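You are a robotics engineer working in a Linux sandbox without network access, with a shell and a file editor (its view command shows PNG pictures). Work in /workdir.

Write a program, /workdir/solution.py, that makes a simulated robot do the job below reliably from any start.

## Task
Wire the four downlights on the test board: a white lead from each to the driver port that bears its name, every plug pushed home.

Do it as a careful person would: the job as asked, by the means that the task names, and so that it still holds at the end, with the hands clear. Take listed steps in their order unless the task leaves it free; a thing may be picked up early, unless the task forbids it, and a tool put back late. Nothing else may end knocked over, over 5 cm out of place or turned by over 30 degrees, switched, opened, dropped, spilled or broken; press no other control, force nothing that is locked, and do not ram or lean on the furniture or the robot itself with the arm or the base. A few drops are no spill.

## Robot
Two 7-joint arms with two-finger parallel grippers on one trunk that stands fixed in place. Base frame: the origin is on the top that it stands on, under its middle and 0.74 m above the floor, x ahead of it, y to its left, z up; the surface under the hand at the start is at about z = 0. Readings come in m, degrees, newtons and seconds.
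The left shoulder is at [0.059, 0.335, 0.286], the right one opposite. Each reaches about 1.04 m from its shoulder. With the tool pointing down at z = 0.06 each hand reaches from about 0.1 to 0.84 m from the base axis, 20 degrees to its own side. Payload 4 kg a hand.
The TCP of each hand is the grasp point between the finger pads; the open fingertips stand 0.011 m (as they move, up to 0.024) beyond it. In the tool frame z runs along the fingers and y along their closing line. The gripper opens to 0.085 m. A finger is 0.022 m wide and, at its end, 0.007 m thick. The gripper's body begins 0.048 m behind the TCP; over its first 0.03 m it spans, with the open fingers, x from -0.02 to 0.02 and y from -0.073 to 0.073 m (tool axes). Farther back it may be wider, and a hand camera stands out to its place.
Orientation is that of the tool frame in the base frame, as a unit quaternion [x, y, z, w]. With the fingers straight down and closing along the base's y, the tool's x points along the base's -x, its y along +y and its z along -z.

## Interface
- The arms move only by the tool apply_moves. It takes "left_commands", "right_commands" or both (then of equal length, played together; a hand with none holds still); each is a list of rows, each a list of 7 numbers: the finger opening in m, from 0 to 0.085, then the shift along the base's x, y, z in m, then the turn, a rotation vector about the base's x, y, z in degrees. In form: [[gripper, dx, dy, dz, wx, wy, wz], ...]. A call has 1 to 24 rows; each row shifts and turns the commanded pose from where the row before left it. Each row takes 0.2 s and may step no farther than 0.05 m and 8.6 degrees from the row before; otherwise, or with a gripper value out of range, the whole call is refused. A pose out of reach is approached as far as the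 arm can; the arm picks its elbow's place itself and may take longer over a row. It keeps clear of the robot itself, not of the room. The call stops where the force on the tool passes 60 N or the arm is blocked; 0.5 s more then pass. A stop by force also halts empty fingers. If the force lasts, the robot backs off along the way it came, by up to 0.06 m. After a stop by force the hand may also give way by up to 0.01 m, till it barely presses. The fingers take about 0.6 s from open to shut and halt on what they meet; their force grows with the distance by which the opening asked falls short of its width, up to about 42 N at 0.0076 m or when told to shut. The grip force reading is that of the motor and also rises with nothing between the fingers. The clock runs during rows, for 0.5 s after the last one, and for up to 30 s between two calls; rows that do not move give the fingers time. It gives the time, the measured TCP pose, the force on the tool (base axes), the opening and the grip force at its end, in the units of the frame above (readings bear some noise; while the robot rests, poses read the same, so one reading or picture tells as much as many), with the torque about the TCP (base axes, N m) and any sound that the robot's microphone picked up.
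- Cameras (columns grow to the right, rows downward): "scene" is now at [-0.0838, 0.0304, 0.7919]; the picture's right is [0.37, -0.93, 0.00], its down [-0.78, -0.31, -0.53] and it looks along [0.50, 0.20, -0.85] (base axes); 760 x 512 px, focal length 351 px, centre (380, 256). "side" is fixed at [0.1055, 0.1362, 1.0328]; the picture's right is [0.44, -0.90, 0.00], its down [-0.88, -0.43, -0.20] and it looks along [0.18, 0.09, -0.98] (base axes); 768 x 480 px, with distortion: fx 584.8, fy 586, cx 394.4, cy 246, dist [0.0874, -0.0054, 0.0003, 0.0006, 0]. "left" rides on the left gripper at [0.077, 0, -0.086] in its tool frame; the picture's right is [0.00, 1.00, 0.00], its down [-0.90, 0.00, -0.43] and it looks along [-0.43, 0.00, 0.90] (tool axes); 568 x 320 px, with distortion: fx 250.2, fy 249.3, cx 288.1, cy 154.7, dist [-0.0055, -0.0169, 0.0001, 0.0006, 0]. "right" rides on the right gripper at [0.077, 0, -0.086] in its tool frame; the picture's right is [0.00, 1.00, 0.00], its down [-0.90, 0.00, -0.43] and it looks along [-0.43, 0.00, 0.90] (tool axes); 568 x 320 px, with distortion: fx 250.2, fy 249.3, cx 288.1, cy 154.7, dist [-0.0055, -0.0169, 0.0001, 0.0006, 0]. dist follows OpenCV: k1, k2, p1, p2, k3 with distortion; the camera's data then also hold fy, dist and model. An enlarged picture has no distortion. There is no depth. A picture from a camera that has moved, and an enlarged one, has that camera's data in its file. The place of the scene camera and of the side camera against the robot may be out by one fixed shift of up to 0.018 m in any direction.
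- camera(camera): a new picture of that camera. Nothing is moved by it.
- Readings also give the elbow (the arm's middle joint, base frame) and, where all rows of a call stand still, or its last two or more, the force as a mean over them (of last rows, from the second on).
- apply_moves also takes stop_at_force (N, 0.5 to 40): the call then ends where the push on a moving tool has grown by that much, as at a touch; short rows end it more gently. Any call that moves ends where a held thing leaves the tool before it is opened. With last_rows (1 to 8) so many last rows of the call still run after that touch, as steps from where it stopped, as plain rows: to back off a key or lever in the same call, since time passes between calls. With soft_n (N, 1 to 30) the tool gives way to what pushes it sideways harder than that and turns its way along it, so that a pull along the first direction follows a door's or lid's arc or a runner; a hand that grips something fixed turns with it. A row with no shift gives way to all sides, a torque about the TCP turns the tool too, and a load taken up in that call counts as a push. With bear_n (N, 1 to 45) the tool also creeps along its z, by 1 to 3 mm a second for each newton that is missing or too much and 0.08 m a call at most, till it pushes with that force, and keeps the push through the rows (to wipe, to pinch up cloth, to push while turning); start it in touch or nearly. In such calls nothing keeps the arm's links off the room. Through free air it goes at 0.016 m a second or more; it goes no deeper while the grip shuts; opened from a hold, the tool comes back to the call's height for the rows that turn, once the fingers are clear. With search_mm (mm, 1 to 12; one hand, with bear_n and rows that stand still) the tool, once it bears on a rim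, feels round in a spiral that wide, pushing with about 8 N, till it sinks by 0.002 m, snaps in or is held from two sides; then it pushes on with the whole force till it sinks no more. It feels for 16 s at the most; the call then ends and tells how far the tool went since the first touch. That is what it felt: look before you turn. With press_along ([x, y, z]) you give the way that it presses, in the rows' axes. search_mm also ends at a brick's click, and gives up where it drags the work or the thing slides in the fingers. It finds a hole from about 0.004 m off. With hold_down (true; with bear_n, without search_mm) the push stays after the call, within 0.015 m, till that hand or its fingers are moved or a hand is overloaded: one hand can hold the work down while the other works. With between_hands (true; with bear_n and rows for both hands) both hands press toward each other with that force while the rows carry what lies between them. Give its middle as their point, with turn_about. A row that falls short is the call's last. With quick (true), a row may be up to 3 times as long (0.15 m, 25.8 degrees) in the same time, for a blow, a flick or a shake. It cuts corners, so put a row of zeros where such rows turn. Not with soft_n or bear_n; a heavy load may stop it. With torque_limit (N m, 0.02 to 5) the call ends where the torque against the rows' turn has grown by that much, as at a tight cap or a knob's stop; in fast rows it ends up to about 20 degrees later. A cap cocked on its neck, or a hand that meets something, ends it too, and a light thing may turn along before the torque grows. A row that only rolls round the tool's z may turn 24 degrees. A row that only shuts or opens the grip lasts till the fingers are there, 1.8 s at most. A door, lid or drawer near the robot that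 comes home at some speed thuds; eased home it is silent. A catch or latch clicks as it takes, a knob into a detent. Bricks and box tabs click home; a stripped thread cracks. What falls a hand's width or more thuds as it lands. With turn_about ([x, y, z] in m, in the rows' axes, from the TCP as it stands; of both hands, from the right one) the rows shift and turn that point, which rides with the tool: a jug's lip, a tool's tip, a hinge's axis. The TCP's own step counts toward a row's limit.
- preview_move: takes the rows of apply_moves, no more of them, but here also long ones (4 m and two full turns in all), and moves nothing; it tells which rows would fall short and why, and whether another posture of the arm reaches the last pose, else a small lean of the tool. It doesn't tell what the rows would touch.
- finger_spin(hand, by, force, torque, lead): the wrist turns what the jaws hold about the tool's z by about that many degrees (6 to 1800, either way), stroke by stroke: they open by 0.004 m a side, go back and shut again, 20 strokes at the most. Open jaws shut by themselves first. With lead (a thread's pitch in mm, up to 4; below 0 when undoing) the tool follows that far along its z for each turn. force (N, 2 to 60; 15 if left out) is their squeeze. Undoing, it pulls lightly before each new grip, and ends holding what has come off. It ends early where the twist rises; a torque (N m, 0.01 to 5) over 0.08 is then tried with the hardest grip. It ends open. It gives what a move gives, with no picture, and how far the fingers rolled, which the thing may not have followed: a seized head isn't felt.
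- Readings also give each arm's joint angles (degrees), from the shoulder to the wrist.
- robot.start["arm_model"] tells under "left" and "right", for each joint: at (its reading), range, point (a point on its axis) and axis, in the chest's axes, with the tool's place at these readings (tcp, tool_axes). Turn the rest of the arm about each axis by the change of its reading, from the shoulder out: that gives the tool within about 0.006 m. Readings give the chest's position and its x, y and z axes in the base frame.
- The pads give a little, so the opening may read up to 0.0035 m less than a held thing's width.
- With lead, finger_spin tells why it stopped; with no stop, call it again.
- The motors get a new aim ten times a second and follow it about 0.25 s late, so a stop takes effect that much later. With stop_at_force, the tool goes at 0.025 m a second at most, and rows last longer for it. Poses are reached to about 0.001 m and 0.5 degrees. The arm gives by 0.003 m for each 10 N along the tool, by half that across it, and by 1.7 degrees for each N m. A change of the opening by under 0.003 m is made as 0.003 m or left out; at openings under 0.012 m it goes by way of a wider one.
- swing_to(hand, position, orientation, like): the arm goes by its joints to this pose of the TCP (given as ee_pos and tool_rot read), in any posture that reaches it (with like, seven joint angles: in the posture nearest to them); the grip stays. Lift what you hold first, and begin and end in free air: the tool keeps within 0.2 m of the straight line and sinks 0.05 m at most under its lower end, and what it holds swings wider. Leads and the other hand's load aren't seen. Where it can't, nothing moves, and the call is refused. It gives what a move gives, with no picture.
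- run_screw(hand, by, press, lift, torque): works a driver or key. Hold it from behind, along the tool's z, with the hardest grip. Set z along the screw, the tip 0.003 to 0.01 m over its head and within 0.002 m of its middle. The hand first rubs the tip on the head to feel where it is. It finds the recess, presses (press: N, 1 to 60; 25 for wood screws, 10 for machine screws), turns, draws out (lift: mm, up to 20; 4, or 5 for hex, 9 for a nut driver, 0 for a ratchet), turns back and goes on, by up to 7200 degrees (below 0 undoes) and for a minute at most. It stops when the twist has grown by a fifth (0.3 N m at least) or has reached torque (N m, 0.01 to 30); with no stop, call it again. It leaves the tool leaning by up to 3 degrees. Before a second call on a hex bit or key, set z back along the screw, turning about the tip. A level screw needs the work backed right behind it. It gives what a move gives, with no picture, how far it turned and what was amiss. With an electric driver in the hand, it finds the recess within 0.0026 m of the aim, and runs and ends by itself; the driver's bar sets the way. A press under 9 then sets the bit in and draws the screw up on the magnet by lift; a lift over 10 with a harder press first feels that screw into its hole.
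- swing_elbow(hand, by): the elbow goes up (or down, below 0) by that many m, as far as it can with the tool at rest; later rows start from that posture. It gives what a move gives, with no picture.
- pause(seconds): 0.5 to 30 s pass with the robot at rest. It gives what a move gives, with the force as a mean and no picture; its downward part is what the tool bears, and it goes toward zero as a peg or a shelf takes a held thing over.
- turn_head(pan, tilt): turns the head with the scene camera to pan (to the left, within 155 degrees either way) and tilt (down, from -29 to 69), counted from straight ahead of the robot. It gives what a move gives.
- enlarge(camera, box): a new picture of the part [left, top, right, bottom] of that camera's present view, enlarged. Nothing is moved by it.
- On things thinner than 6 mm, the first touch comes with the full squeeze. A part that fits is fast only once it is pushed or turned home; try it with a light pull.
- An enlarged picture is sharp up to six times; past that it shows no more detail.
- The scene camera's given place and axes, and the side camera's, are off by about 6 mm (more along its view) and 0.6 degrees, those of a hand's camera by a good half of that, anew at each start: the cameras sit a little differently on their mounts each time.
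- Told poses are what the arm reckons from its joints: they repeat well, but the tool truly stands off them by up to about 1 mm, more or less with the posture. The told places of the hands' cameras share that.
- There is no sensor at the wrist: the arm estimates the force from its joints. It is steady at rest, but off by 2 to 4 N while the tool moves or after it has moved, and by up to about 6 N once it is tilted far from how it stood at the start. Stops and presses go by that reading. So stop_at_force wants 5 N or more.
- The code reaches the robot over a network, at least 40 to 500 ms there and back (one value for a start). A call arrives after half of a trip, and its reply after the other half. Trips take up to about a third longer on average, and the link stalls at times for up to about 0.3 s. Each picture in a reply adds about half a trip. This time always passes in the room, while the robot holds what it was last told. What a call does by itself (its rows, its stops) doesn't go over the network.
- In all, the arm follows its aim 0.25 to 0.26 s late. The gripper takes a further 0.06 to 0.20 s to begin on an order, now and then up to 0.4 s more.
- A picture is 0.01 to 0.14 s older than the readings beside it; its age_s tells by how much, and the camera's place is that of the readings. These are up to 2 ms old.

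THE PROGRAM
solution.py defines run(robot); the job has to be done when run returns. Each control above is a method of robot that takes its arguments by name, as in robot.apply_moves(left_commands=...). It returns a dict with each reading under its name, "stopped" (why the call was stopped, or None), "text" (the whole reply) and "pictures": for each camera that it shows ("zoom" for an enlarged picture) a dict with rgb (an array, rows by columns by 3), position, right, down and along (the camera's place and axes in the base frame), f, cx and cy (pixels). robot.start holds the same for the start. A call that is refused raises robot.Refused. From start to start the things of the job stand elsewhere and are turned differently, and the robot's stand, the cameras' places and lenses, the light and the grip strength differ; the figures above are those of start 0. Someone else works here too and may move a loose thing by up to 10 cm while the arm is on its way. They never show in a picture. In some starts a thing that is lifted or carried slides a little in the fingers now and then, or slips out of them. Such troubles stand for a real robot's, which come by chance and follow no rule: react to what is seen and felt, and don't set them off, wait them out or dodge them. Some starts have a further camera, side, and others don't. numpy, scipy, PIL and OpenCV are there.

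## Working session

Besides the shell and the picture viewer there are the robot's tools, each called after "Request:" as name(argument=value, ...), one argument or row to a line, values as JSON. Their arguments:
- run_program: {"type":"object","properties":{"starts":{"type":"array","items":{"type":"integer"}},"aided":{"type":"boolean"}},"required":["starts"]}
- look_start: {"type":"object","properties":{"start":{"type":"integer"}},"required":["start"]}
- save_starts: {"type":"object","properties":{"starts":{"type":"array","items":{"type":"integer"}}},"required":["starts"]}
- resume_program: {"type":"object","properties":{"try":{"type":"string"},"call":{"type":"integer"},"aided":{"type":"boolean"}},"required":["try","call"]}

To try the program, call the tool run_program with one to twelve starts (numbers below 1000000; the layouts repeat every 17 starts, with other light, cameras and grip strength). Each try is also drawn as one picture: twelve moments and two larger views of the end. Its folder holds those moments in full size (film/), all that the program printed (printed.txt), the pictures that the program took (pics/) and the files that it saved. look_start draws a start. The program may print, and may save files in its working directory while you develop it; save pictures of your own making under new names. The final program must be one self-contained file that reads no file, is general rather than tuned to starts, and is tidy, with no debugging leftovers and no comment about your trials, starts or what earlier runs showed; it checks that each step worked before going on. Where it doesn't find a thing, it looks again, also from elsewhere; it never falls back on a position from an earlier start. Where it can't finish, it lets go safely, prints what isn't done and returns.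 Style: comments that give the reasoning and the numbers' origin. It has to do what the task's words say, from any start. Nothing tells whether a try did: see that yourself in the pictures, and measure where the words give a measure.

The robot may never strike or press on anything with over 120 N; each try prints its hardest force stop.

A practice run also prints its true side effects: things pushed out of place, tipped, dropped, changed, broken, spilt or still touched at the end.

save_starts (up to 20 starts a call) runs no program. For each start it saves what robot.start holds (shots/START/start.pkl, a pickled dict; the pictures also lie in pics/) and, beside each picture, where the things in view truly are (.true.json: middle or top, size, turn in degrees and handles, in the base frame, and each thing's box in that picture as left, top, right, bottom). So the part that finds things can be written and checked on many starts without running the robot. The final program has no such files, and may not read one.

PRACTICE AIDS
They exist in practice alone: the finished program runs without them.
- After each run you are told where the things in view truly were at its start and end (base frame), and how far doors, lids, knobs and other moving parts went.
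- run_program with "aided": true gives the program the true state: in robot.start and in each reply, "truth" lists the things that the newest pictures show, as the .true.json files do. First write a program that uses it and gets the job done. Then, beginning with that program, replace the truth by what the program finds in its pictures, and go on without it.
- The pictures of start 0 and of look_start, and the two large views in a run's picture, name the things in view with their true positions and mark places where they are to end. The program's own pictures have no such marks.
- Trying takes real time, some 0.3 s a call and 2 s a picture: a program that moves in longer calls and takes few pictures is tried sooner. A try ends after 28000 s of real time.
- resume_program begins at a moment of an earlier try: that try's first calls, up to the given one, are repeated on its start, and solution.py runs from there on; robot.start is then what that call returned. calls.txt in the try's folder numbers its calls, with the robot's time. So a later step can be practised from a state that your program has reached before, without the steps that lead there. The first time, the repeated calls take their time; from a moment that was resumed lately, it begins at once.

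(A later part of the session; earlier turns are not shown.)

```bash
cd /workdir; cat src/a_head.py src/b_hand.py src/c_view.py src/d_board.py
```

```text
"""Wire four downlights to the driver ports that bear their names.

The board stands before the left arm, so that arm does the work and the right one is parked.
  1. The hand camera finds the eight sockets, is calibrated on them, and reads the labels.
  2. One plug of a lead is pulled a few centimetres. The plug that follows is its other end;
     that tells the leads apart even where they cross or lie side by side.
  3. A plug lies flat and a socket faces up. So the plug is taken with the hand leaning 45 degrees
     one way, and pushed in with it leaning 45 degrees the other way. A plug that lies where the
     hand can't lean so is first moved to a clear spot.
  4. Each step is checked in a picture, and done again if it failed.

Lengths are in metres and angles in degrees. Sizes of the board and the plugs were measured in
enlarged pictures; those of the hand come from the robot's data and from pictures of it.
"""
import itertools

import cv2
import numpy as np
from scipy.ndimage import map_coordinates
from scipy.optimize import least_squares, linear_sum_assignment
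from scipy.spatial import cKDTree
from scipy.spatial.transform import Rotation

X, Y, Z = np.eye(3)


class Failed(Exception):
    """A step didn't work; the text says which."""


def unit(v):
    return np.asarray(v, float) / np.linalg.norm(v)


def turn(axis, degrees):
    """Matrix of a turn about a unit axis."""
    k = np.array([[0, -axis[2], axis[1]], [axis[2], 0, -axis[0]], [-axis[1], axis[0], 0]])
    t = np.radians(degrees)
    return np.eye(3) + np.sin(t) * k + (1 - np.cos(t)) * k @ k


def turn_between(first, second):
    """Rotation vector (degrees, base axes) from one orientation to another."""
    return Rotation.from_matrix(second @ first.T).as_rotvec(degrees=True)


def bearing(v):
    """Direction of a vector seen from above: 0 is ahead, 90 is to the left."""
    return np.degrees(np.arctan2(v[1], v[0]))


def wrap(degrees):
    return (degrees + 180) % 360 - 180


def corners(low, high):
    return np.array(list(itertools.product(*zip(low, high))))


def tool_axes(yaw, pitch):
    """Hand with its camera toward `yaw`; a positive pitch leans the fingers to that side too."""
    return turn(Z, yaw) @ turn(Y, -pitch) @ np.diag([1.0, -1.0, -1.0])


# ---------------------------------------------------------------------------------- the hand

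WIDE_OPEN = 0.085
# The hand camera in the tool frame: its place, and its right, down and along axes as columns.
CAMERA_AT = np.array([0.077, 0.0, -0.086])
CAMERA_AXES = np.array([[0, 1, 0], [-0.9026, 0, -0.4306], [-0.4306, 0, 0.9026]]).T


def view_pose(point, yaw, pitch, up, distance):
    """Tool pose that shows a point from that distance, `up` (a tangent) over the picture's middle."""
    axes = tool_axes(yaw, pitch)
    return point - axes @ (CAMERA_AT + distance * CAMERA_AXES @ unit([0, -up, 1])), axes


def fingertip(opening):
    """How far the tips stand beyond the TCP: they swing on links, from 0.024 shut to 0.011 open."""
    return 0.024 - 0.013 * (max(opening - 0.013, 0) / 0.072) ** 2


def finger_boxes(opening):
    """Both fingers as (low, high) corners in the tool frame: pad, its backing, two links."""
    w, tip = opening / 2, fingertip(opening)
    one = [((-0.011, w, tip - 0.038), (0.011, w + 0.007, tip)),
           ((-0.008, w, tip - 0.045), (0.008, w + 0.014, tip - 0.004)),
           ((-0.014, w, tip - 0.060), (0.014, w + 0.028, tip - 0.040)),
           ((-0.020, w, tip - 0.075), (0.020, min(w + 0.045, 0.075), tip - 0.055))]
    other = [((lo[0], -hi[1], lo[2]), (hi[0], -lo[1], hi[2])) for lo, hi in one]
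    return np.array(one + other)


BODY_BOXES = np.array([((-0.020, -0.073, -0.085), (0.020, 0.073, -0.048)),   # knuckles
                       ((-0.038, -0.040, -0.140), (0.038, 0.040, -0.075)),   # palm
                       ((-0.060, -0.020, -0.125), (-0.035, 0.020, -0.085)),  # box on its back
                       ((0.060, -0.020, -0.120), (0.105, 0.020, -0.080)),    # camera
                       ((-0.046, -0.046, -0.300), (0.075, 0.046, -0.140))])  # wrist


def box_distance(points, boxes):
    """Distance of each point from the nearest of the boxes; negative inside one."""
    middle, half = boxes.mean(1), (boxes[:, 1] - boxes[:, 0]) / 2
    d = np.abs(points[:, None] - middle) - half
    return (np.linalg.norm(np.maximum(d, 0), axis=2) + np.minimum(d.max(2), 0)).min(1)


# ---------------------------------------------------------------------------------- pictures

class View:
    """An enlarged (so undistorted) picture of the hand camera, with the pose it was taken from."""

    def __init__(self, picture, opening, mount_error):
        self.rgb = np.asarray(picture["rgb"], np.float32)
        self.size = np.array(self.rgb.shape[1::-1])
        self.f, self.centre = picture["f"], np.array([picture["cx"], picture["cy"]])
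        self.told_at = np.array(picture["position"])
        self.told_axes = np.array([picture[k] for k in ("right", "down", "along")]).T
        self.tool_axes = self.told_axes @ CAMERA_AXES.T
        self.tool_at = self.told_at - self.tool_axes @ CAMERA_AT
        self.opening = opening
        self.correct(mount_error)

    def correct(self, mount_error):
        """Applies the camera's shift and turn on its mount (camera axes; metres, radians)."""
        self.at = self.told_at + self.told_axes @ mount_error[:3]
        self.axes = self.told_axes @ Rotation.from_rotvec(mount_error[3:]).as_matrix()

    def project(self, points):
        v = (points - self.at) @ self.axes
        return self.centre + self.f * v[..., :2] / np.maximum(v[..., 2:], 1e-3)

    def ray(self, pixel):
        return unit(self.axes @ np.append((pixel - self.centre) / self.f, 1))

    def scale(self, point):
        """Pixels per metre at that point."""
        return self.f / max((point - self.at) @ self.axes[:, 2], 1e-3)

    def clear(self, margin):
        """Mask of the pixels that the fingers, grown by `margin`, don't cover."""
        mask = np.ones(self.rgb.shape[:2], np.uint8)
        for low, high in finger_boxes(self.opening):
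            box = self.tool_at + corners(low - margin, high + margin) @ self.tool_axes.T
            cv2.fillConvexPoly(mask, cv2.convexHull(self.project(box).astype(np.int32)), 0)
        return mask

    def sample(self, points, margin=0.004):
        """Colours at a grid of points, and which of the points are in sight."""
        uv = self.project(points).astype(np.float32)
        seen = cv2.remap(self.clear(margin), uv, None, cv2.INTER_NEAREST)
        rgb = cv2.remap(self.rgb, uv, None, cv2.INTER_LINEAR, borderMode=cv2.BORDER_REPLICATE)
        return rgb, seen > 0

    def shows(self, point, border):
        """Whether the point and all within `border` of it lie in the picture."""
        uv, r = self.project(point), border * self.scale(point)
        return bool((uv > r).all() and (uv < self.size - r).all())


def grid(middle, size, step, axes=np.eye(3)):
    """Points of a rectangle in the plane of the first two axes; rows run along the first."""
    u, v = (np.arange(-s / 2, s / 2 + step / 2, step) for s in size)
    return middle + u[:, None, None] * axes[:, 0] + v[None, :, None] * axes[:, 1]


def at_cell(points, row, column):
    """The point of a grid at a fractional row and column."""
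    return (points[0, 0] + row * (points[1, 0] - points[0, 0])
            + column * (points[0, 1] - points[0, 0]))


def disc(pixels):
    size = int(pixels) // 2 * 2 + 1
    return cv2.getStructuringElement(cv2.MORPH_ELLIPSE, (size, size))


def blobs(mask):
    """Yields each patch of a mask: its pixels, middle, half axes (long first) and long direction."""
    count, labels, stats, _ = cv2.connectedComponentsWithStats(mask.astype(np.uint8))
    for k in range(1, count):
        left, top, width, height, area = stats[k]
        if area >= 20:
            pixels = np.argwhere(labels[top:top + height, left:left + width] == k) + (top, left)
            spread, directions = np.linalg.eigh(np.cov(pixels.T))
            yield pixels, pixels.mean(0), 2 * np.sqrt(spread[::-1] + 1e-6), directions[:, 1]


# ---------------------------------------------------------------------------------- the board

# Board frame: on the table under the middle of the driver's row of ports, y along the board,
# x toward the edge with the labels. Four lights' sockets, then the driver's four ports.
SOCKETS = np.array([(0.017, y, 0.0405) for y in (-0.29, -0.17, 0.17, 0.29)]
                   + [(0.0, y, 0.0443) for y in (-0.069, -0.023, 0.023, 0.069)])
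LIGHTS, PORTS = range(4), range(4, 8)
# What stands on the table there, as boxes: the plank, the driver, the junction boxes, the lamps.
BOARD_BOXES = np.array(
    [((-0.095, -0.345, 0), (0.052, 0.345, 0.012)), ((-0.040, -0.094, 0), (0.043, 0.094, 0.044))]
    + [((-0.001, y - 0.030, 0), (0.052, y + 0.030, 0.040)) for y in SOCKETS[:4, 1]]
    + [((-0.092, y - 0.043, 0), (-0.006, y + 0.043, 0.036)) for y in SOCKETS[:4, 1]])


def find_holes(view):
    """Round dark spots of a socket's size (7 mm) at the sockets' height.

    A socket mirrors the hand when seen from straight above, so the views for this are slanted.
    """
    step = 0.0004
    ahead = view.ray(view.size / 2)
    middle = view.at + ahead * (SOCKETS[:, 2].mean() - view.at[2]) / ahead[2]
    points = grid(middle, (0.4, 0.5), step)
    rgb, seen = view.sample(points)
    grey = cv2.GaussianBlur(rgb.mean(2), (0, 0), 1)
    around = cv2.medianBlur(grey.astype(np.uint8), 41)
    holes = []
    for pixels, cell, (long, short), _ in blobs((grey < 0.62 * around) & seen):
        solid = len(pixels) > 0.93 * np.pi * long * short
        if solid and short > 0.83 * long and 0.0052 < (long + short) * step < 0.009:
            holes.append(at_cell(points, *cell))
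    return holes


class Board:
    def __init__(self, x, y, z, yaw):
        self.at, self.yaw, self.axes = np.array([x, y, z]), yaw, turn(Z, yaw)
        self.sockets = self.place(SOCKETS)

    def place(self, points):
        return self.at + np.asarray(points) @ self.axes.T

    def local(self, points):
        return (points - self.at) @ self.axes

    def height(self, point, border=0.0):
        """Height of whatever of the board, or else the table, lies under that point."""
        p = self.local(point)[:2]
        under = ((p > BOARD_BOXES[:, 0, :2] - border) & (p < BOARD_BOXES[:, 1, :2] + border)).all(1)
        return BOARD_BOXES[under, 1, 2].max(initial=0.0)

    def surface(self):
        """Points 4 mm apart on the tops of the board's parts."""
        tops = [grid(np.append((low + high)[:2] / 2, high[2]), (high - low)[:2], 0.004)
                for low, high in BOARD_BOXES]
        return self.place(np.vstack([top.reshape(-1, 3) for top in tops]))


def match_board(holes):
    """The board pose that puts most sockets on seen holes, or None if fewer than six fit.

    Each pair of holes is tried as each pair of sockets that lie as far apart.
    """
    holes = np.array(holes).reshape(-1, 3)[:, :2]
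    best, best_misfit = None, np.inf
    pairs = [(i, j) for i, j in itertools.permutations(range(8), 2)
             if abs(SOCKETS[i, 1] - SOCKETS[j, 1]) > 0.1]
    for (a, b), (i, j) in itertools.product(itertools.combinations(holes, 2), pairs):
        span = SOCKETS[j, :2] - SOCKETS[i, :2]
        if abs(np.linalg.norm(b - a) - np.linalg.norm(span)) < 0.006:
            yaw = wrap(bearing(b - a) - bearing(span))
            board = Board(*(a - (turn(Z, yaw) @ SOCKETS[i])[:2]), 0.0, yaw)
            off = np.linalg.norm(board.sockets[:, None, :2] - holes, axis=2).min(1)
            misfit = np.minimum(off, 0.008).sum()
            if (off < 0.008).sum() >= 6 and misfit < best_misfit:
                best, best_misfit = board, misfit
    return best


def calibrate(views, rough):
    """Fits the board's pose and the camera's error on its mount to the holes in all views."""
    sightings = []
    for view in views:
        for hole in find_holes(view):
            off = np.linalg.norm(rough.sockets[:, :2] - hole[:2], axis=1)
            if off.min() < 0.014:
                sightings.append((view, off.argmin(), view.project(hole)))

    def misfit(x):
        sockets = Board(*x[6:]).sockets
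        for view in views:
            view.correct(x[:6])
        errors = [(view.project(sockets[k]) - uv) / view.scale(sockets[k]) / 0.0003
                  for view, k, uv in sightings]
        # Expected sizes: 4 mm and 0.35 degrees on the mount, and the table at z = 0.
        return np.concatenate(errors + [x[:3] / 0.004, x[3:6] / 0.006, [x[8] / 0.0004]])

    fit = least_squares(misfit, np.r_[np.zeros(6), rough.at, rough.yaw], loss="soft_l1",
                        x_scale=[0.001] * 9 + [0.1])
    if len(sightings) < 14 or np.median(np.abs(misfit(fit.x))) > 2:
        raise Failed("the sockets don't agree between the pictures")
    return Board(*fit.x[6:]), fit.x[:6]


def lettering(views, board, socket):
    """The name beside a socket, seen square-on at 0.25 mm a pixel, as bright letters on dark."""
    offset, size = (0.0245, (0.0155, 0.045)) if socket in LIGHTS else (0.030, (0.018, 0.041))
    middle = board.sockets[socket] + offset * board.axes[:, 0]
    points = grid(middle, size, 0.00025, board.axes)
    patches = []
    for view in views:
        rgb, seen = view.sample(points)
        if seen.all():
            # Lights have white on blue, which differ most in red; ports have black on white.
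            ink = np.log(rgb[..., 0] + 10) * (1 if socket in LIGHTS else -1)
            patches.append((view.scale(middle) ** 2, (ink - ink.mean()) / ink.std()))
    if not patches:
        raise Failed("a label is not in sight")
    return (sum(w * patch for w, patch in patches) / sum(w for w, _ in patches)).astype(np.float32)


def likeness(light, port):
    """Best correlation of two letterings; a long name is set smaller to fit a port's label."""
    rows, columns = (np.flatnonzero((light > 0.5).mean(axis) > 0.08) for axis in (1, 0))
    if len(rows) < 10 or len(columns) < 10:
        return 0.0
    word = light[rows[0]:rows[-1] + 1, columns[0]:columns[-1] + 1]
    field = np.pad(port, 30, constant_values=np.percentile(port, 30))
    return max(cv2.matchTemplate(field, cv2.resize(word, None, fx=s, fy=s),
                                 cv2.TM_CCOEFF_NORMED).max() for s in np.arange(0.8, 1.25, 0.015))


def match_names(views, board):
    """For each light, the port with the same lettering."""
    words = [lettering(views, board, socket) for socket in range(8)]
    score = {(a, b): likeness(words[a], words[b]) for a in LIGHTS for b in PORTS}
    ranked = sorted((sum(score[pair] for pair in zip(LIGHTS, order)), order)
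                    for order in itertools.permutations(PORTS))
    if ranked[-1][0] - ranked[-2][0] < 0.15:
        raise Failed("the labels can't be told apart")
    return dict(zip(LIGHTS, ranked[-1][1]))
```

```bash
cd /workdir; cat src/e_plug.py src/f_arm.py
```

```text
# ---------------------------------------------------------------------------------- the plugs

# Plug frame: the middle of the square body, x toward the pin.
HALF_WIDTH, HALF_LENGTH = 0.0065, 0.014
PIN_TIP, TAIL = 0.024, -0.024   # ends of the pin and of the strain relief
CHAMFER = 0.002
LEAD_LENGTH = 0.512             # between the two plugs' middles, laid straight


def rod(x0, r0, x1, r1):
    return np.array([(x, r * np.cos(t), r * np.sin(t))
                     for x, r in ((x0, r0), (x1, r1)) for t in np.arange(12) * np.pi / 6])


def chamfered_body():
    half = np.array([HALF_LENGTH, HALF_WIDTH, HALF_WIDTH])
    return np.vstack([corners(-h, h) for h in half - CHAMFER * (1 - np.eye(3))])


BODY, RELIEF = chamfered_body(), rod(-HALF_LENGTH, 0.004, TAIL, 0.003)
PIN, STUB = rod(HALF_LENGTH, 0.003, PIN_TIP, 0.003), rod(TAIL, 0.003, TAIL - 0.01, 0.003)


class Plug:
    def __init__(self, at, axes):
        self.at, self.axes = np.asarray(at, float), axes
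        self.lead = None               # number of its lead, once that is known
        self.cords = np.zeros((0, 3))  # points on the other cords about it
        self.trouble = 0               # how often work on it has come to nothing

    @classmethod
    def lying(cls, at, heading):
        return cls(at, turn(Z, heading))

    @property
    def pin(self):
        return self.axes[:, 0]

    def place(self, points):
        return self.at + points @ self.axes.T

    def moved(self, change):
        """Shifted and turned in its own axes (metres, radians)."""
        return Plug(self.place(change[:3]), self.axes @ Rotation.from_rotvec(change[3:]).as_matrix())

    def update(self, seen):
        self.at, self.axes, self.cords = seen.at, seen.axes, seen.cords

    def cloud(self):
        """Points on its surface, to keep the hand off it."""
        sides = (-HALF_WIDTH, HALF_WIDTH)
        edges = itertools.product(np.linspace(-HALF_LENGTH, HALF_LENGTH, 5), sides, sides)
        return self.place(np.array([*edges, (PIN_TIP, 0, 0), (TAIL, 0, 0)]))


def apart(plug, other):
    return np.linalg.norm(plug.at - other.at)


def outline(view, plug):
    """Points (plug frame) on the outline of the black parts, and its outward normals there.

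    The pin mirrors its surroundings and the cord is white, so neither gives an edge to rely on.
    """
    pixels = [view.project(plug.place(part)).astype(np.float32) for part in (BODY, RELIEF, PIN, STUB)]
    hulls = [cv2.convexHull(p) for p in pixels]
    spacing = 0.001 * view.scale(plug.at)
    points, normals = [], []
    for k, part in enumerate((BODY, RELIEF)):
        ring = cv2.convexHull(pixels[k], returnPoints=False)[:, 0]
        for i, j in zip(ring, np.roll(ring, -1)):
            a, b = pixels[k][i], pixels[k][j]
            count = int(np.linalg.norm(b - a) / spacing + 0.3)
            for t in (np.arange(count) + 0.5) / max(count, 1):
                uv = tuple(map(float, a + t * (b - a)))
                if all(cv2.pointPolygonTest(hull, uv, True) < -0.5 * spacing
                       for other, hull in enumerate(hulls) if other != k):
                    normal = unit([b[1] - a[1], a[0] - b[0]])
                    points.append(part[i] + t * (part[j] - part[i]))
                    normals.append(normal * np.sign(normal @ (a - pixels[k].mean(0))))
    return np.array(points).reshape(-1, 3), np.array(normals).reshape(-1, 2)


def edges_near(view, plug, reach, free):
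    """Looks across the outline, within `reach`, for the step from black to the background.

    Gives the outline points in sight, their normals, the steps' pixels, and which steps are clear.
    """
    points, normals = outline(view, plug)
    uv, scale = view.project(plug.place(points)), view.scale(plug.at)
    sight = map_coordinates(free, uv.T[::-1], order=0) > 0
    points, normals, uv = points[sight], normals[sight], uv[sight]
    step = max(0.5, 0.00012 * scale)
    across = np.arange(-int(reach * scale / step) - 4, int(reach * scale / step) + 5) * step
    line = uv[:, None] + across[:, None] * normals[:, None]
    red = map_coordinates(view.rgb[..., 0], line.transpose(2, 0, 1)[::-1], order=1, mode="nearest")
    inside = (red[:, :-6] + red[:, 1:-5] + red[:, 2:-4]) / 3
    outside = (red[:, 6:] + red[:, 5:-1] + red[:, 4:-2]) / 3
    # Roots weigh a step in shadow and one in full light about alike.
    rise = np.sqrt(outside) - np.sqrt(inside)
    across = across[3:-3]
    weighed = rise * (1 - 0.5 * (across / across[-1]) ** 2)
    rows, peak = np.arange(len(uv)), weighed[:, 1:-1].argmax(1) + 1
    before, top, after = (rise[rows, peak + k] for k in (-1, 0, 1))
    fine = np.clip((after - before) / np.maximum(2 * (2 * top - before - after), 1e-6), -1, 1)
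    found = uv + (across[peak] + fine * step)[:, None] * normals
    return points, normals, found, top > 0.06 * np.sqrt(outside[rows, peak] + 1)


def fit_plug(views, guess, doubt, margin=0.003):
    """Moves a guessed plug until its outline lies on the edges in all views.

    `doubt` is how far the guess may be out along and about its own axes (metres, radians).
    Gives the plug and the share of the outline in sight that has an edge on it.
    """
    change, share = np.zeros(6), 0.0
    masks = [view.clear(margin) for view in views]
    for reach in (0.005, 0.004, 0.003, 0.002, 0.0015, 0.001):
        plug = guess.moved(change)
        edges = [edges_near(view, plug, reach, free) for view, free in zip(views, masks)]
        clear = np.concatenate([edge[3] for edge in edges])
        if clear.sum() < 10:
            return plug, 0.0

        def gaps(x):
            moved = guess.moved(x)
            return np.concatenate([((view.project(moved.place(points)) - found) * normals).sum(1)
                                   / view.scale(plug.at)
                                   for view, (points, normals, found, _) in zip(views, edges)])

        for _ in range(3):
            gap = gaps(change)
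            slope = np.stack([(gaps(change + 1e-5 * e) - gap) / 1e-5 for e in np.eye(6)], 1)
            # Edges are good to about 0.5 mm; those far off the outline belong to something else.
            weight = clear / (1 + (gap / (0.3 * reach)) ** 2) / 0.0005 ** 2
            change = change - np.linalg.solve(slope.T * weight @ slope + np.diag(doubt ** -2.0),
                                              slope.T * weight @ gap + change / doubt ** 2)
        share = np.mean(clear & (np.abs(gaps(change)) < 0.0008))
    return guess.moved(change), share


def cord_map(rgb, step):
    """How much each pixel stands out as part of a thin white line. Wood is darkest in blue."""
    blue = cv2.GaussianBlur(np.log(rgb[..., 2] + 8), (0, 0), 0.0005 / step)
    return cv2.morphologyEx(blue, cv2.MORPH_TOPHAT, disc(0.008 / step))


def cord_behind(views, plug):
    """How clearly a cord leaves the plug's tail, over 4 to 14 mm behind it."""
    step, scores = 0.0005, []
    flat = turn(Z, bearing(plug.pin))
    for view in views:
        rgb, seen = view.sample(grid(plug.at + (TAIL - 0.009) * plug.pin, (0.030, 0.030), step, flat))
        if seen[20:41, 24:37].all():
            scores.append(np.percentile(cord_map(rgb, step)[20:41, 24:37].max(1), 30))
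    return np.mean(scores) if scores else 0.0


def dark_spots(view):
    """Rays to black patches of about a plug body's size, each with the patch's long direction."""
    step = 0.001
    ahead = view.ray(view.size / 2)
    points = grid(view.at + ahead * (HALF_WIDTH - view.at[2]) / ahead[2], (0.6, 0.7), step)
    rgb, seen = view.sample(points)
    red, _, blue = cv2.split(cv2.GaussianBlur(rgb, (0, 0), 0.8) + 4)
    # Wood stays brown in shadow and in knots, so brown counts as bright.
    tint = red / blue
    # Taking out what is thin and bright mends a plug with a cord across it; filling in what is
    # dark and under 32 mm wide gives the background.
    level = cv2.morphologyEx(red * tint, cv2.MORPH_OPEN, disc(0.006 / step))
    around = cv2.morphologyEx(level, cv2.MORPH_CLOSE, disc(0.032 / step))
    black = (level < 0.56 * around) & (tint > 0.75) & (tint < 1.75) & seen  # labels are bluer
    black = cv2.morphologyEx(black.astype(np.uint8), cv2.MORPH_OPEN, disc(0.009 / step))
    return [(unit(at_cell(points, *cell) - view.at), bearing(direction))
            for pixels, cell, _, direction in blobs(black)
            if 180e-6 < len(pixels) * step ** 2 < 1300e-6]


def guess_plugs(views, board, seated):
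    """Rough poses of what may be loose plugs, those on the bare table first.

    A plug is where rays of two views meet, no lower than what lies under it and not far above.
    `seated` are the places of the plugs in sockets.
    """
    spots = [(view, ray, heading) for view in views for ray, heading in dark_spots(view)
             if all(np.linalg.norm(np.cross(at - view.at, ray)) > 0.012 for at in seated)]
    meetings = []
    for (a, ray_a, heading), (b, ray_b, _) in itertools.combinations(spots, 2):
        if np.linalg.norm(a.at - b.at) > 0.03:
            (s, t), *_ = np.linalg.lstsq(np.stack([ray_a, -ray_b], 1), b.at - a.at, rcond=None)
            p, q = a.at + s * ray_a, b.at + t * ray_b
            if np.linalg.norm(p - q) < 0.005 and board.height(p, -0.005) - 0.002 < p[2] < 0.1:
                meetings.append(((p + q) / 2, heading))
    guesses = []
    for at, _ in sorted(meetings, key=lambda meeting: abs(meeting[0][2] - HALF_WIDTH)):
        same = [meeting for meeting in meetings if np.linalg.norm(meeting[0] - at) < 0.008]
        # Headings are known up to a half turn, so they are averaged doubled.
        heading = np.angle(sum(np.exp(2j * np.radians(h)) for _, h in same), deg=True) / 2
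        guess = Plug.lying(np.median([place for place, _ in same], 0), heading)
        if all(apart(guess, other) > 0.008 for other in guesses):
            guesses.append(guess)
    return guesses


def find_plug(views, guess, others):
    """The plug in close views of a guess that may be the wrong way round, or None.

    Where two plugs touch, the guess lies between them, and a plug may lean on something. So the
    fit starts from several poses in turn, till it ends on a plug that isn't one of the `others`.
    """
    doubt = np.array([0.004, 0.004, 0.004, 0.15, 0.2, 0.25])
    for along, aside, pitch in ((0, 0, 0), (0, 0.007, 0), (0, -0.007, 0), (0, 0, 30), (0, 0, -30),
                                (0.011, 0, 0), (-0.011, 0, 0), (0, 0, 60), (0, 0, -60)):
        at = guess.place(np.array([along, aside, 0]))
        tries = [fit_plug(views, Plug(at, guess.axes @ turn(Y, pitch) @ turn(Z, flip)), doubt)
                 for flip in (0, 180)]
        plug, _ = max(tries, key=lambda fit: fit[1] + 0.3 * cord_behind(views, fit[0]))
        plug, share = fit_plug(views, plug, doubt)
        if share > 0.6 and all(apart(plug, other) > 0.011 for other in others):
            return plug
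    return None


def follow(gone, found):
    """Pairs plugs that have left their places with those found in new ones, where it's clear."""
    if not gone or not found:
        return
    # Most plugs barely move, so one long way is likelier than several short ones: hence the root.
    cost = np.sqrt([[apart(a, b) + 0.02 * np.linalg.norm(a.pin - b.pin) for b in found] for a in gone])
    best = linear_sum_assignment(cost)
    for i, j in zip(*best):
        without = cost.copy()
        without[i, j] = 9
        if without[linear_sum_assignment(without)].sum() > cost[best].sum() + 0.06:
            yield gone[i], found[j]
# ---------------------------------------------------------------------------------- the arm

TRAVEL_HEIGHT = 0.25  # of the TCP, clear of the arches of wired cords
VIEW_HEIGHT = 0.21


class Kinematics:
    """The left arm's joints, to tell beforehand which poses it takes with room to spare."""

    def __init__(self, start):
        model = start["arm_model"]["left"]
        chest, axes = np.array(start["chest position"]), np.array(start["chest axes"]).T
        self.rest, self.limits = np.array(model["at"]), np.array(model["range"])
        self.points = chest + np.array(model["point"]) @ axes.T
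        self.directions = np.array([unit(axes @ a) for a in model["axis"]])
        self.tcp, self.tool = chest + axes @ model["tcp"], axes @ np.array(model["tool_axes"]).T
        self.shoulder = self.points[1]
        self.hand_length = np.linalg.norm(self.tcp - self.points[5])

    def forward(self, joints):
        rot, shift, points, directions = np.eye(3), np.zeros(3), [], []
        for point, direction, angle in zip(self.points, self.directions, joints - self.rest):
            points.append(rot @ point + shift)
            directions.append(rot @ direction)
            rot = rot @ turn(direction, angle)
            shift = points[-1] - rot @ point
        return rot @ self.tcp + shift, rot @ self.tool, np.array(points), np.array(directions)

    def within_span(self, at, axes):
        """The elbow's limits put the wrist 0.24 to 0.73 from the shoulder; stay inside that."""
        return 0.262 < np.linalg.norm(at - self.hand_length * axes[:, 2] - self.shoulder) < 0.70

    def solve(self, at, axes, seed=None):
        """Joint angles for a pose, elbow up and clear of the limits, or None."""
        if not self.within_span(at, axes):
            return None
        toward = bearing(at - self.hand_length * axes[:, 2] - self.shoulder)
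        if seed is None:
            seed = [-toward, 30, 0, 115, 0, 35, np.clip(wrap(toward - bearing(axes[:, 0])), -150, 150)]
        joints, (low, high) = np.array(seed, float), self.limits.T
        for _ in range(60):
            p, rot, points, directions = self.forward(joints)
            error = np.r_[at - p, 0.3 * np.radians(turn_between(rot, axes))]
            jacobian = np.vstack([np.cross(directions, p - points).T, 0.3 * directions.T])
            inverse = jacobian.T @ np.linalg.inv(jacobian @ jacobian.T + 1e-4 * np.eye(6))
            # The seventh freedom is used to move joints off the last 25 degrees of their range.
            ease = np.maximum(low + 25 - joints, 0) - np.maximum(joints - high + 25, 0)
            ease[3] = 0
            change = np.degrees(inverse @ error) + 0.5 * (ease - inverse @ jacobian @ ease)
            if np.linalg.norm(error) < 5e-4 and np.abs(change).max() < 0.5:
                break
            joints = np.clip(joints + change * min(1, 15 / np.abs(change).max()), low + 3, high - 3)
        return joints if np.linalg.norm(error) < 0.002 and points[3, 2] > 0.3 else None


class Arm:
    """The left arm: moves to poses, keeps the last readings, and takes pictures."""

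    def __init__(self, robot):
        self.robot, self.reading = robot, robot.start
        self.kinematics = Kinematics(robot.start)
        self.lens = robot.start["pictures"]["left"]
        self.mount_error = np.zeros(6)
        self.asked_opening = WIDE_OPEN
        self.aim = self.pose

    @property
    def pose(self):
        return (np.array(self.reading["left_ee_pos"]),
                Rotation.from_quat(self.reading["left_tool_rot"]).as_matrix())

    @property
    def opening(self):
        return self.reading["left_opening"]

    def play(self, steps, **options):
        """Runs rows of shifts and turns. Tells whether they all ran and the hand got there."""
        for first in range(0, len(steps), 24):
            part = np.array(steps[first:first + 24], float)
            self.reading = self.robot.apply_moves(
                left_commands=[[self.asked_opening, *row] for row in part.tolist()], **options)
            at, axes = self.aim
            for row in part:
                at, axes = at + row[:3], Rotation.from_rotvec(row[3:], degrees=True).as_matrix() @ axes
            # Rows count from the pose aimed at, which a stop sets back to the measured one.
            arrived = (not self.reading["stopped"] and np.linalg.norm(at - self.pose[0]) < 0.008
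                       and np.linalg.norm(turn_between(axes, self.pose[1])) < 4)
            self.aim = (at, axes) if arrived else self.pose
            if not arrived:
                return False
        return True

    def glide(self, *poses, pace=0.035, **options):
        """Goes straight from pose to pose, `pace` metres or 7 degrees a row, and settles."""
        steps, (at, axes) = [], self.aim
        for next_at, next_axes in poses:
            step = np.r_[next_at - at, turn_between(axes, next_axes)]
            count = int(max(np.linalg.norm(step[:3]) / pace, np.linalg.norm(step[3:]) / 7)) + 1
            steps += [step / count] * count
            at, axes = next_at, next_axes
        return self.play(steps + [np.zeros(6)], **options)

    def shift(self, by, **options):
        return self.glide((self.aim[0] + by, self.aim[1]), **options)

    def swing(self, at, axes, joints=None):
        """Goes through free air to a pose, in a posture of our own choice."""
        joints = self.kinematics.solve(at, axes) if joints is None else joints
        like = {} if joints is None else {"like": joints.tolist()}
        try:
            self.reading = self.robot.swing_to(
                hand="left", position=at.tolist(),
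                orientation=Rotation.from_matrix(axes).as_quat().tolist(), **like)
        except self.robot.Refused as refusal:
            raise Failed(f"the arm can't get there ({refusal})")
        self.aim = self.pose
        if np.linalg.norm(self.aim[0] - at) > 0.01:
            raise Failed("the arm was stopped on its way")

    def grip(self, opening):
        self.asked_opening = opening
        self.play([np.zeros(6)] * 2)

    def rise(self):
        if self.aim[0][2] < VIEW_HEIGHT - 0.01:
            self.shift((TRAVEL_HEIGHT - self.aim[0][2]) * Z)

    def view_from(self, at, axes, point, width):
        """A picture of a point from a pose high over the work, with the fingers out of the way."""
        self.rise()
        self.asked_opening = WIDE_OPEN
        if np.linalg.norm(turn_between(self.aim[1], axes)) > 65 or not self.glide((at, axes), pace=0.048):
            self.swing(at, axes)
            self.grip(WIDE_OPEN)
        return self.look(point, width)

    def look(self, point, width):
        """An enlarged picture about a point, `width` metres wide there."""
        at, axes = self.pose
        x, y, depth = (point - at - axes @ CAMERA_AT) @ axes @ CAMERA_AXES
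        size = np.array(self.lens["rgb"].shape[1::-1])
        half = size / 2 * np.clip(self.lens["f"] * width / depth / size[0], 1 / 6, 1)
        middle = np.array([self.lens["cx"], self.lens["cy"]]) + self.lens["f"] * np.array([x, y]) / depth
        middle = np.clip(middle, half, size - half)
        reply = self.robot.enlarge(camera="left", box=np.r_[middle - half, middle + half].tolist())
        return View(reply["pictures"]["zoom"], self.opening, self.mount_error)
```

```bash
cd /workdir; cat src/g_plan.py src/h_job.py | head -330
```

```text
# ---------------------------------------------------------------------------------- grasps

STRADDLE = 0.021     # opening round a plug: 4 mm to spare on each side
PLUGGING_TILT = 45   # of the fingers against the plug: shares the quarter turn evenly
SLACK_REACH = 0.41   # a plug this far from its seated other end leaves the cord slack


class Grasp:
    """A way to hold a plug by its two sides.

    tilt: how far the fingers lean toward the pin. camera: 1 on the pin's side, -1 on the cord's.
    lean: turn about the plug's axis; the square body turns with it when the fingers shut.
    forward, lift: the fingertips' middle along the plug, and their lowest edge over its underside.
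    """

    def __init__(self, tilt, camera=1, lean=0, forward=0.001, lift=0.0005):
        self.tilt, self.camera, self.lean, self.forward, self.lift = tilt, camera, lean, forward, lift
        self.axes = tool_axes(90 - 90 * camera, camera * tilt)
        # The lowest edge of a finger (22 wide, 7 thick) lies this far under the tips' middle.
        drop = (0.011 * abs(np.sin(np.radians(tilt)))
                + (STRADDLE / 2 + 0.007) * abs(np.tan(np.radians(lean))))
        self.at = np.array([forward, 0, lift + drop - HALF_WIDTH]) - fingertip(0) * self.axes[:, 2]

    def pose(self, plug, lean=None):
        """The tool's pose on that plug."""
        frame = (turn(Z, bearing(plug.pin)) @ turn(Y, -np.degrees(np.arcsin(plug.pin[2])))
                 @ turn(X, self.lean if lean is None else lean))
        return plug.at + frame @ self.at, frame @ self.axes

    def held(self):
        """The plug in the tool frame."""
        return Plug(-self.at @ self.axes, self.axes.T)


def clearance(at, axes, opening, obstacles):
    """Least room between the hand and the obstacles' points, there and on the way down to it."""
    boxes = np.vstack([finger_boxes(opening), BODY_BOXES])
    near = obstacles[np.linalg.norm(obstacles - at + 0.08 * axes[:, 2], axis=1) < 0.16]
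    if not len(near):
        return 0.05
    return min(box_distance((near - at - rise * Z) @ axes, boxes).min() for rise in (0, 0.012, 0.03))


def cord_room(at, axes, cords):
    """Least room between other cords' points and the fingers with the space between them."""
    if not len(cords):
        return 0.05
    jaws = finger_boxes(STRADDLE)[:2]
    jaws[:, 0, 1] = -jaws[:, 1, 1]
    return box_distance((cords - at) @ axes, jaws).min()


def cords_in(view, middle, size):
    """Points along the tops of the cords that lie on the table there."""
    step = 0.0007
    points = grid(np.append(middle[:2], 0.0035), size, step)
    rgb, seen = view.sample(points)
    mask = (cord_map(rgb, step) > 0.3) & seen
    lines = [pixels for pixels, _, (long, _), _ in blobs(mask) if long * step > 0.008]
    pixels = np.vstack(lines + [np.zeros((0, 2), int)])[::3]
    return points[pixels[:, 0], pixels[:, 1]]


def without_own_cord(cords, plug):
    x, y, _ = ((cords - plug.at) @ turn(Z, bearing(plug.pin))).T
    return cords[np.abs(y) > np.where(x > TAIL, HALF_WIDTH + 0.001, 0.004 + 0.3 * (TAIL - x))]


# ---------------------------------------------------------------------------------- the scene

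class Scene:
    """What is known of the board and the leads, and the looking that keeps it up to date."""

    def __init__(self, arm):
        self.arm = arm
        self.board = self.board_surface = None
        self.mate = {}     # for each socket, the one with the same name
        self.seated = {}   # for each socket with a plug in it, that plug
        self.loose = []    # the other plugs
        self.cords = np.zeros((0, 3))
        self.table = np.array([[0.10, -0.345], [0.16, 0.345]])  # where plugs may be laid (board frame)

    def find_board(self):
        holes = []
        # Sweep the left arm's part of the table; if need be, again from farther out.
        for x in (0.37, 0.45, 0.55):
            for y in (0.62, 0.44, 0.26, 0.08, -0.10):
                at, axes = np.array([x, y, TRAVEL_HEIGHT]), tool_axes(0, -10)
                if self.arm.kinematics.within_span(at, axes):
                    holes += find_holes(self.arm.view_from(at, axes, np.array([x - 0.13, y, 0.04]), 0.4))
            rough = match_board(holes)
            if rough:
                return self.measure_board(rough)
        raise Failed("the board is not in sight")

    def measure_board(self, rough):
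        """Views with the hand turned different ways tell the camera's place from the board's."""
        views = []
        for aside, steeper in ((0, 0), (0.04, 8), (-0.04, -8)):
            for y, yaw, pitch, distance in ((-0.23, 0, -15, 0.22), (0, -55, -5, 0.22), (0, 0, -30, 0.20),
                                            (0, 0, -5, 0.26), (0, 55, -5, 0.22), (0.23, 0, -15, 0.22)):
                point = rough.at + rough.axes @ [0.012, y + aside, 0.043]
                if self.arm.glide(view_pose(point, rough.yaw + yaw, pitch + steeper, 0.15, distance)):
                    views.append(self.arm.look(point, 0.24 + 2 * abs(aside)))
            try:
                self.board, self.arm.mount_error = calibrate(views, rough)
                ports = match_names(views, self.board)
            except Failed as failure:
                print(failure)
                continue
            self.mate = {**ports, **{port: light for light, port in ports.items()}}
            self.board_surface = self.board.surface()
            return
        raise Failed("the board can't be read")

    def close_views(self, point, slants):
        """Two close views of a point, from sides at least 22 degrees apart.

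        `slants` are the hand's pitch and the point's place in the picture for each of them.
        """
        poses, rays = [], []
        for yaw, (pitch, up) in itertools.product((0, 50, -50, 90, -90), slants):
            at, axes = view_pose(point, self.board.yaw + yaw, pitch, up, 0.3)
            ray = unit(point - at - axes @ CAMERA_AT)
            at = at + ray * (VIEW_HEIGHT - at[2]) / ray[2]
            if (len(poses) < 2 and self.arm.kinematics.within_span(at, axes)
                    and all(ray @ other < np.cos(np.radians(22)) for other in rays)):
                poses.append((at, axes))
                rays.append(ray)
        return [self.arm.view_from(*pose, point, 0.14) for pose in reversed(poses)]

    def inspect(self, guess, others):
        """The plug at a guessed place, with the other cords about it; None if there is none."""
        views = self.close_views(guess.at, ((-5, 0.4), (-15, 0.1)))
        plug = find_plug(views, guess, others) if len(views) == 2 else None
        if plug:
            plug.cords = without_own_cord(cords_in(views[1], plug.at, (0.08, 0.1)), plug)
        return plug

    def refresh(self, plug):
        """Looks closely at a plug and its near neighbours before the fingers go between them."""
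        for near in sorted(self.loose, key=lambda other: -apart(other, plug)):
            if apart(near, plug) < 0.045:
                seen = self.inspect(near, [other for other in self.loose if other is not near])
                if seen is None or apart(seen, near) > 0.01:
                    raise Failed("a plug is no longer where it was")
                near.update(seen)

    def sweep(self, out, middle, stagger):
        """Pictures along the board. They are 0.5 wide and 0.16 apart, so each place is in three."""
        board, axes = self.board, tool_axes(self.board.yaw, -5)
        stops = np.arange(-0.40, 0.45, 0.16) + stagger
        for y in stops[::-1] if board.local(self.arm.aim[0])[1] > 0 else stops:
            at = board.place([out, y, TRAVEL_HEIGHT + 0.02])
            if self.arm.kinematics.within_span(at, axes):
                yield self.arm.view_from(at, axes, board.place([middle, y, 0]), 0.5)

    def survey(self):
        """Finds the loose plugs anew. Gives those that lie where none lay before."""
        expected, before = 8 - len(self.seated), self.loose
        seated = [plug.at for plug in self.seated.values()]
        views, kept, found = [], [], []
        # The table before the board; while plugs are missing, also the board and what is behind it.
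        for number, sweep in enumerate(((0.20, 0.13, 0), (0.11, 0.02, 0.08), (0.03, -0.07, 0.04))):
            if len(kept + found) >= expected:
                break
            views += self.sweep(*sweep)
            guesses = guess_plugs(views, self.board, seated)
            if number == 0:
                self.cords = np.vstack([cords_in(view, view.tool_at - 0.05 * X, (0.3, 0.17)) for view in views])
                kept = [plug for plug in before
                        if any(np.linalg.norm((plug.at - guess.at) * [1, 1, 0.5]) < 0.005 for guess in guesses)]
            for guess in guesses + [plug for plug in before if plug not in kept]:
                # The last round also looks for a second plug beside each one found.
                explained = number < 2 and any(apart(guess, plug) < 0.009 for plug in kept + found)
                if len(kept + found) < expected and not explained:
                    found += filter(None, [self.inspect(guess, kept + found + list(self.seated.values()))])
        moved = [plug for plug in found if all(apart(plug, old) > 0.012 for old in before)]
        complete = len(before) == len(kept + found) == expected
        for old, new in follow([plug for plug in before if plug not in kept], found):
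            if complete or apart(old, new) < 0.12:
                new.lead, new.trouble = old.lead, old.trouble
        self.loose = kept + found
        if not before:
            # The table reaches at least as far as the leads lay on it at first.
            for plug in self.loose:
                x, y = self.board.local(plug.at)[:2]
                self.table = np.array([np.minimum(self.table[0], [9, y]), np.maximum(self.table[1], [x, y])])
        return moved

    def home_pose(self, socket):
        """A plug that is home, square to the board as the hand sets it in."""
        return Plug(self.board.sockets[socket] + HALF_LENGTH * Z, self.board.axes @ turn(Y, 90))

    def gap_under(self, socket):
        """How far the plug in a socket stands short of home; None if no plug stands there."""
        home = self.home_pose(socket)
        views = self.close_views(home.at, ((-28, 0.1),))
        fits = [fit_plug(views, home.moved(np.array([-gap, 0, 0, roll, 0, 0])),
                         np.array([0.004, 0.0015, 0.0015, 0.3, 0.05, 0.05]))
                for gap in (0, 0.005) for roll in (0, 0.5, -0.5)]
        plug, share = max(fits, key=lambda fit: fit[1])
        return plug.at[2] - home.at[2] if share > 0.5 else None

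    def obstacles(self, but):
        """Points on the board, on the other plugs, and on the stiff cord over each seated plug."""
        clouds = [self.board_surface] + [plug.cloud() for plug in self.loose if plug is not but]
        for plug in self.seated.values():
            clouds += [plug.cloud(), plug.at + np.outer([0.03, 0.04, 0.05], Z)]
        return np.vstack(clouds)


# ---------------------------------------------------------------------------------- the job

class Job:
    def __init__(self, robot):
        self.robot, self.arm = robot, Arm(robot)
        self.scene = Scene(self.arm)
        self.lead_numbers = itertools.count()

    # ------------------------------------------------------------------ planning

    def reachable(self, at, axes):
        """Joint angles high over that pose from which the arm gets down to it, or None."""
        joints = self.arm.kinematics.solve(at, axes)
        for z in (at[2] + 0.07, VIEW_HEIGHT):
            if joints is not None:
                joints = self.arm.kinematics.solve(np.append(at[:2], z), axes, joints)
        return joints

    def plugging_grasp(self, plug, obstacles):
        """The grasp from which that plug can be pushed home, or None if there is no room for it."""
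        for tilt in (PLUGGING_TILT, PLUGGING_TILT - 5):
            grasp = Grasp(tilt)
            at, axes = grasp.pose(plug)
            if (abs(plug.pin[2]) < 0.25 and self.arm.kinematics.within_span(at, axes)
                    and abs(wrap(bearing(plug.pin) - self.scene.board.yaw)) < 135
                    and cord_room(at, axes, plug.cords) > 0.0005
                    and clearance(at, axes, STRADDLE, obstacles) > 0.002
                    and self.reachable(at, axes) is not None):
                return grasp
        return None

    def moving_grasps(self, plug, obstacles):
        """Grasps that will do to move the plug, the firmest and roomiest first."""
        rated = []
        for tilt, camera, lean, forward, lift in itertools.product(
                (0, 20, -20, 40, -40), (1, -1), (0, 8, -8, 16, -16), (0, 0.008, -0.008), (0.001, 0.005)):
            grasp = Grasp(tilt, camera, lean, forward, lift)
            at, axes = grasp.pose(plug)
            # At least 4.5 mm of the plug's side has to lie between the pads.
            bite = 2 * HALF_WIDTH - lift - 0.0175 * abs(np.tan(np.radians(lean)))
            if bite < 0.0045 or axes[2, 2] > -0.6 or not self.arm.kinematics.within_span(at, axes):
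                continue
            cost = (abs(tilt) / 40 + abs(lean) / 8 + abs(forward) / 0.008 + lift / 0.003
                    + 3 * (cord_room(at, axes, plug.cords) < 0.0005)
                    + abs(wrap(bearing(axes[:, 0]) - self.scene.board.yaw)) / 60)
            # What has failed before shouldn't be tried in just the same way.
            rated.append((cost + min(plug.trouble, 3) * self.dice.random(), len(rated), grasp))
        for _, _, grasp in sorted(rated):
            pose = grasp.pose(plug)
            if clearance(*pose, STRADDLE, obstacles) > 0.001 and self.reachable(*pose) is not None:
                yield grasp

    def anchor(self, plug):
        """The seated end of a half-wired lead that this plug may belong to, or None."""
        scene = self.scene
        for socket, other in scene.seated.items():
            if scene.mate[socket] not in scene.seated and (
                    plug.lead == other.lead or plug.lead is None and apart(plug, other) < LEAD_LENGTH):
                return other
        return None

    def side_of(self, plug):
        """1 if the plug is its lead's left end, else -1."""
        board = self.scene.board
        ends = [other for other in self.scene.loose + list(self.scene.seated.values())
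                if other is not plug and other.lead is not None and other.lead == plug.lead]
        middle = board.local(ends[0].at)[1] if ends else 0
        return 1 if board.local(plug.at + 0.15 * plug.pin)[1] > middle else -1

    def clear_spot(self, plug, pull):
        """Where to lay the plug so that it can be plugged in, at least `pull` farther out; or None."""
        scene, board = self.scene, self.scene.board
        side, anchor, obstacles = self.side_of(plug), self.anchor(plug), scene.obstacles(plug)
        clutter = np.vstack([without_own_cord(scene.cords, plug), obstacles[len(scene.board_surface):], 9 * X])
        clutter = cKDTree(clutter[:, :2])
        wish = board.local(plug.at)[:2] + [0, 1.3 * side * (pull or 0)]
        rated = []
        for x, y in itertools.product(*(np.arange(low, high + 0.001, 0.01) for low, high in scene.table.T)):
            spot = Plug.lying(board.place([x, y, HALF_WIDTH]), board.yaw + 90 * side)
            if pull and side * (y - board.local(plug.at)[1]) < pull:
                continue
            if anchor and apart(spot, anchor) > SLACK_REACH:
                continue
            room = clutter.query(spot.place(np.outer([-0.03, -0.015, 0, 0.02], X))[:, :2])[0].min()
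            rated.append((np.linalg.norm([x, y] - wish) + 15 * max(0.024 - room, 0), len(rated), spot))
        for _, _, spot in sorted(rated):
            # Plugs roll and turn a little when let go, so a neighbouring pose must do as well.
            worse = Plug.lying(spot.at - 0.008 * board.axes[:, 0], board.yaw + 84 * side)
            if self.plugging_grasp(worse, obstacles) and self.plugging_grasp(spot, obstacles):
                return spot
        return None

    # ------------------------------------------------------------------ handling

    def pick(self, plug, grasp):
        arm = self.arm
        at, axes = grasp.pose(plug)
        arm.swing(np.append(at[:2], VIEW_HEIGHT), axes, self.reachable(at, axes))
        arm.asked_opening = 0.034
        if not arm.glide((at + 0.035 * Z, axes)):
            raise Failed("the hand was stopped over the plug")
        # A last look, between the fingers: someone may have moved the lead meanwhile.
        seen, share = fit_plug([arm.look(plug.at, 0.1)], plug,
                               np.array([0.002, 0.002, 0.0003, 0.01, 0.01, 0.05]))
        if share < 0.45:
            raise Failed("the plug is no longer where it was")
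        at, axes = grasp.pose(seen)
        arm.asked_opening = STRADDLE
        arm.glide((at + 0.018 * Z, axes), stop_at_force=15)
        if not arm.glide((at, axes), pace=0.005, stop_at_force=12) and arm.pose[0][2] > at[2] + 0.003:
            raise Failed("the fingers came down on something")
        arm.grip(0.0)
        if not self.holding():
            raise Failed(f"the fingers shut to {arm.opening:.4f}, not to the plug's width")

    def holding(self):
        """The pads give, so the 13 mm body reads a little under that."""
        return 0.0105 < self.arm.opening < 0.0148
```

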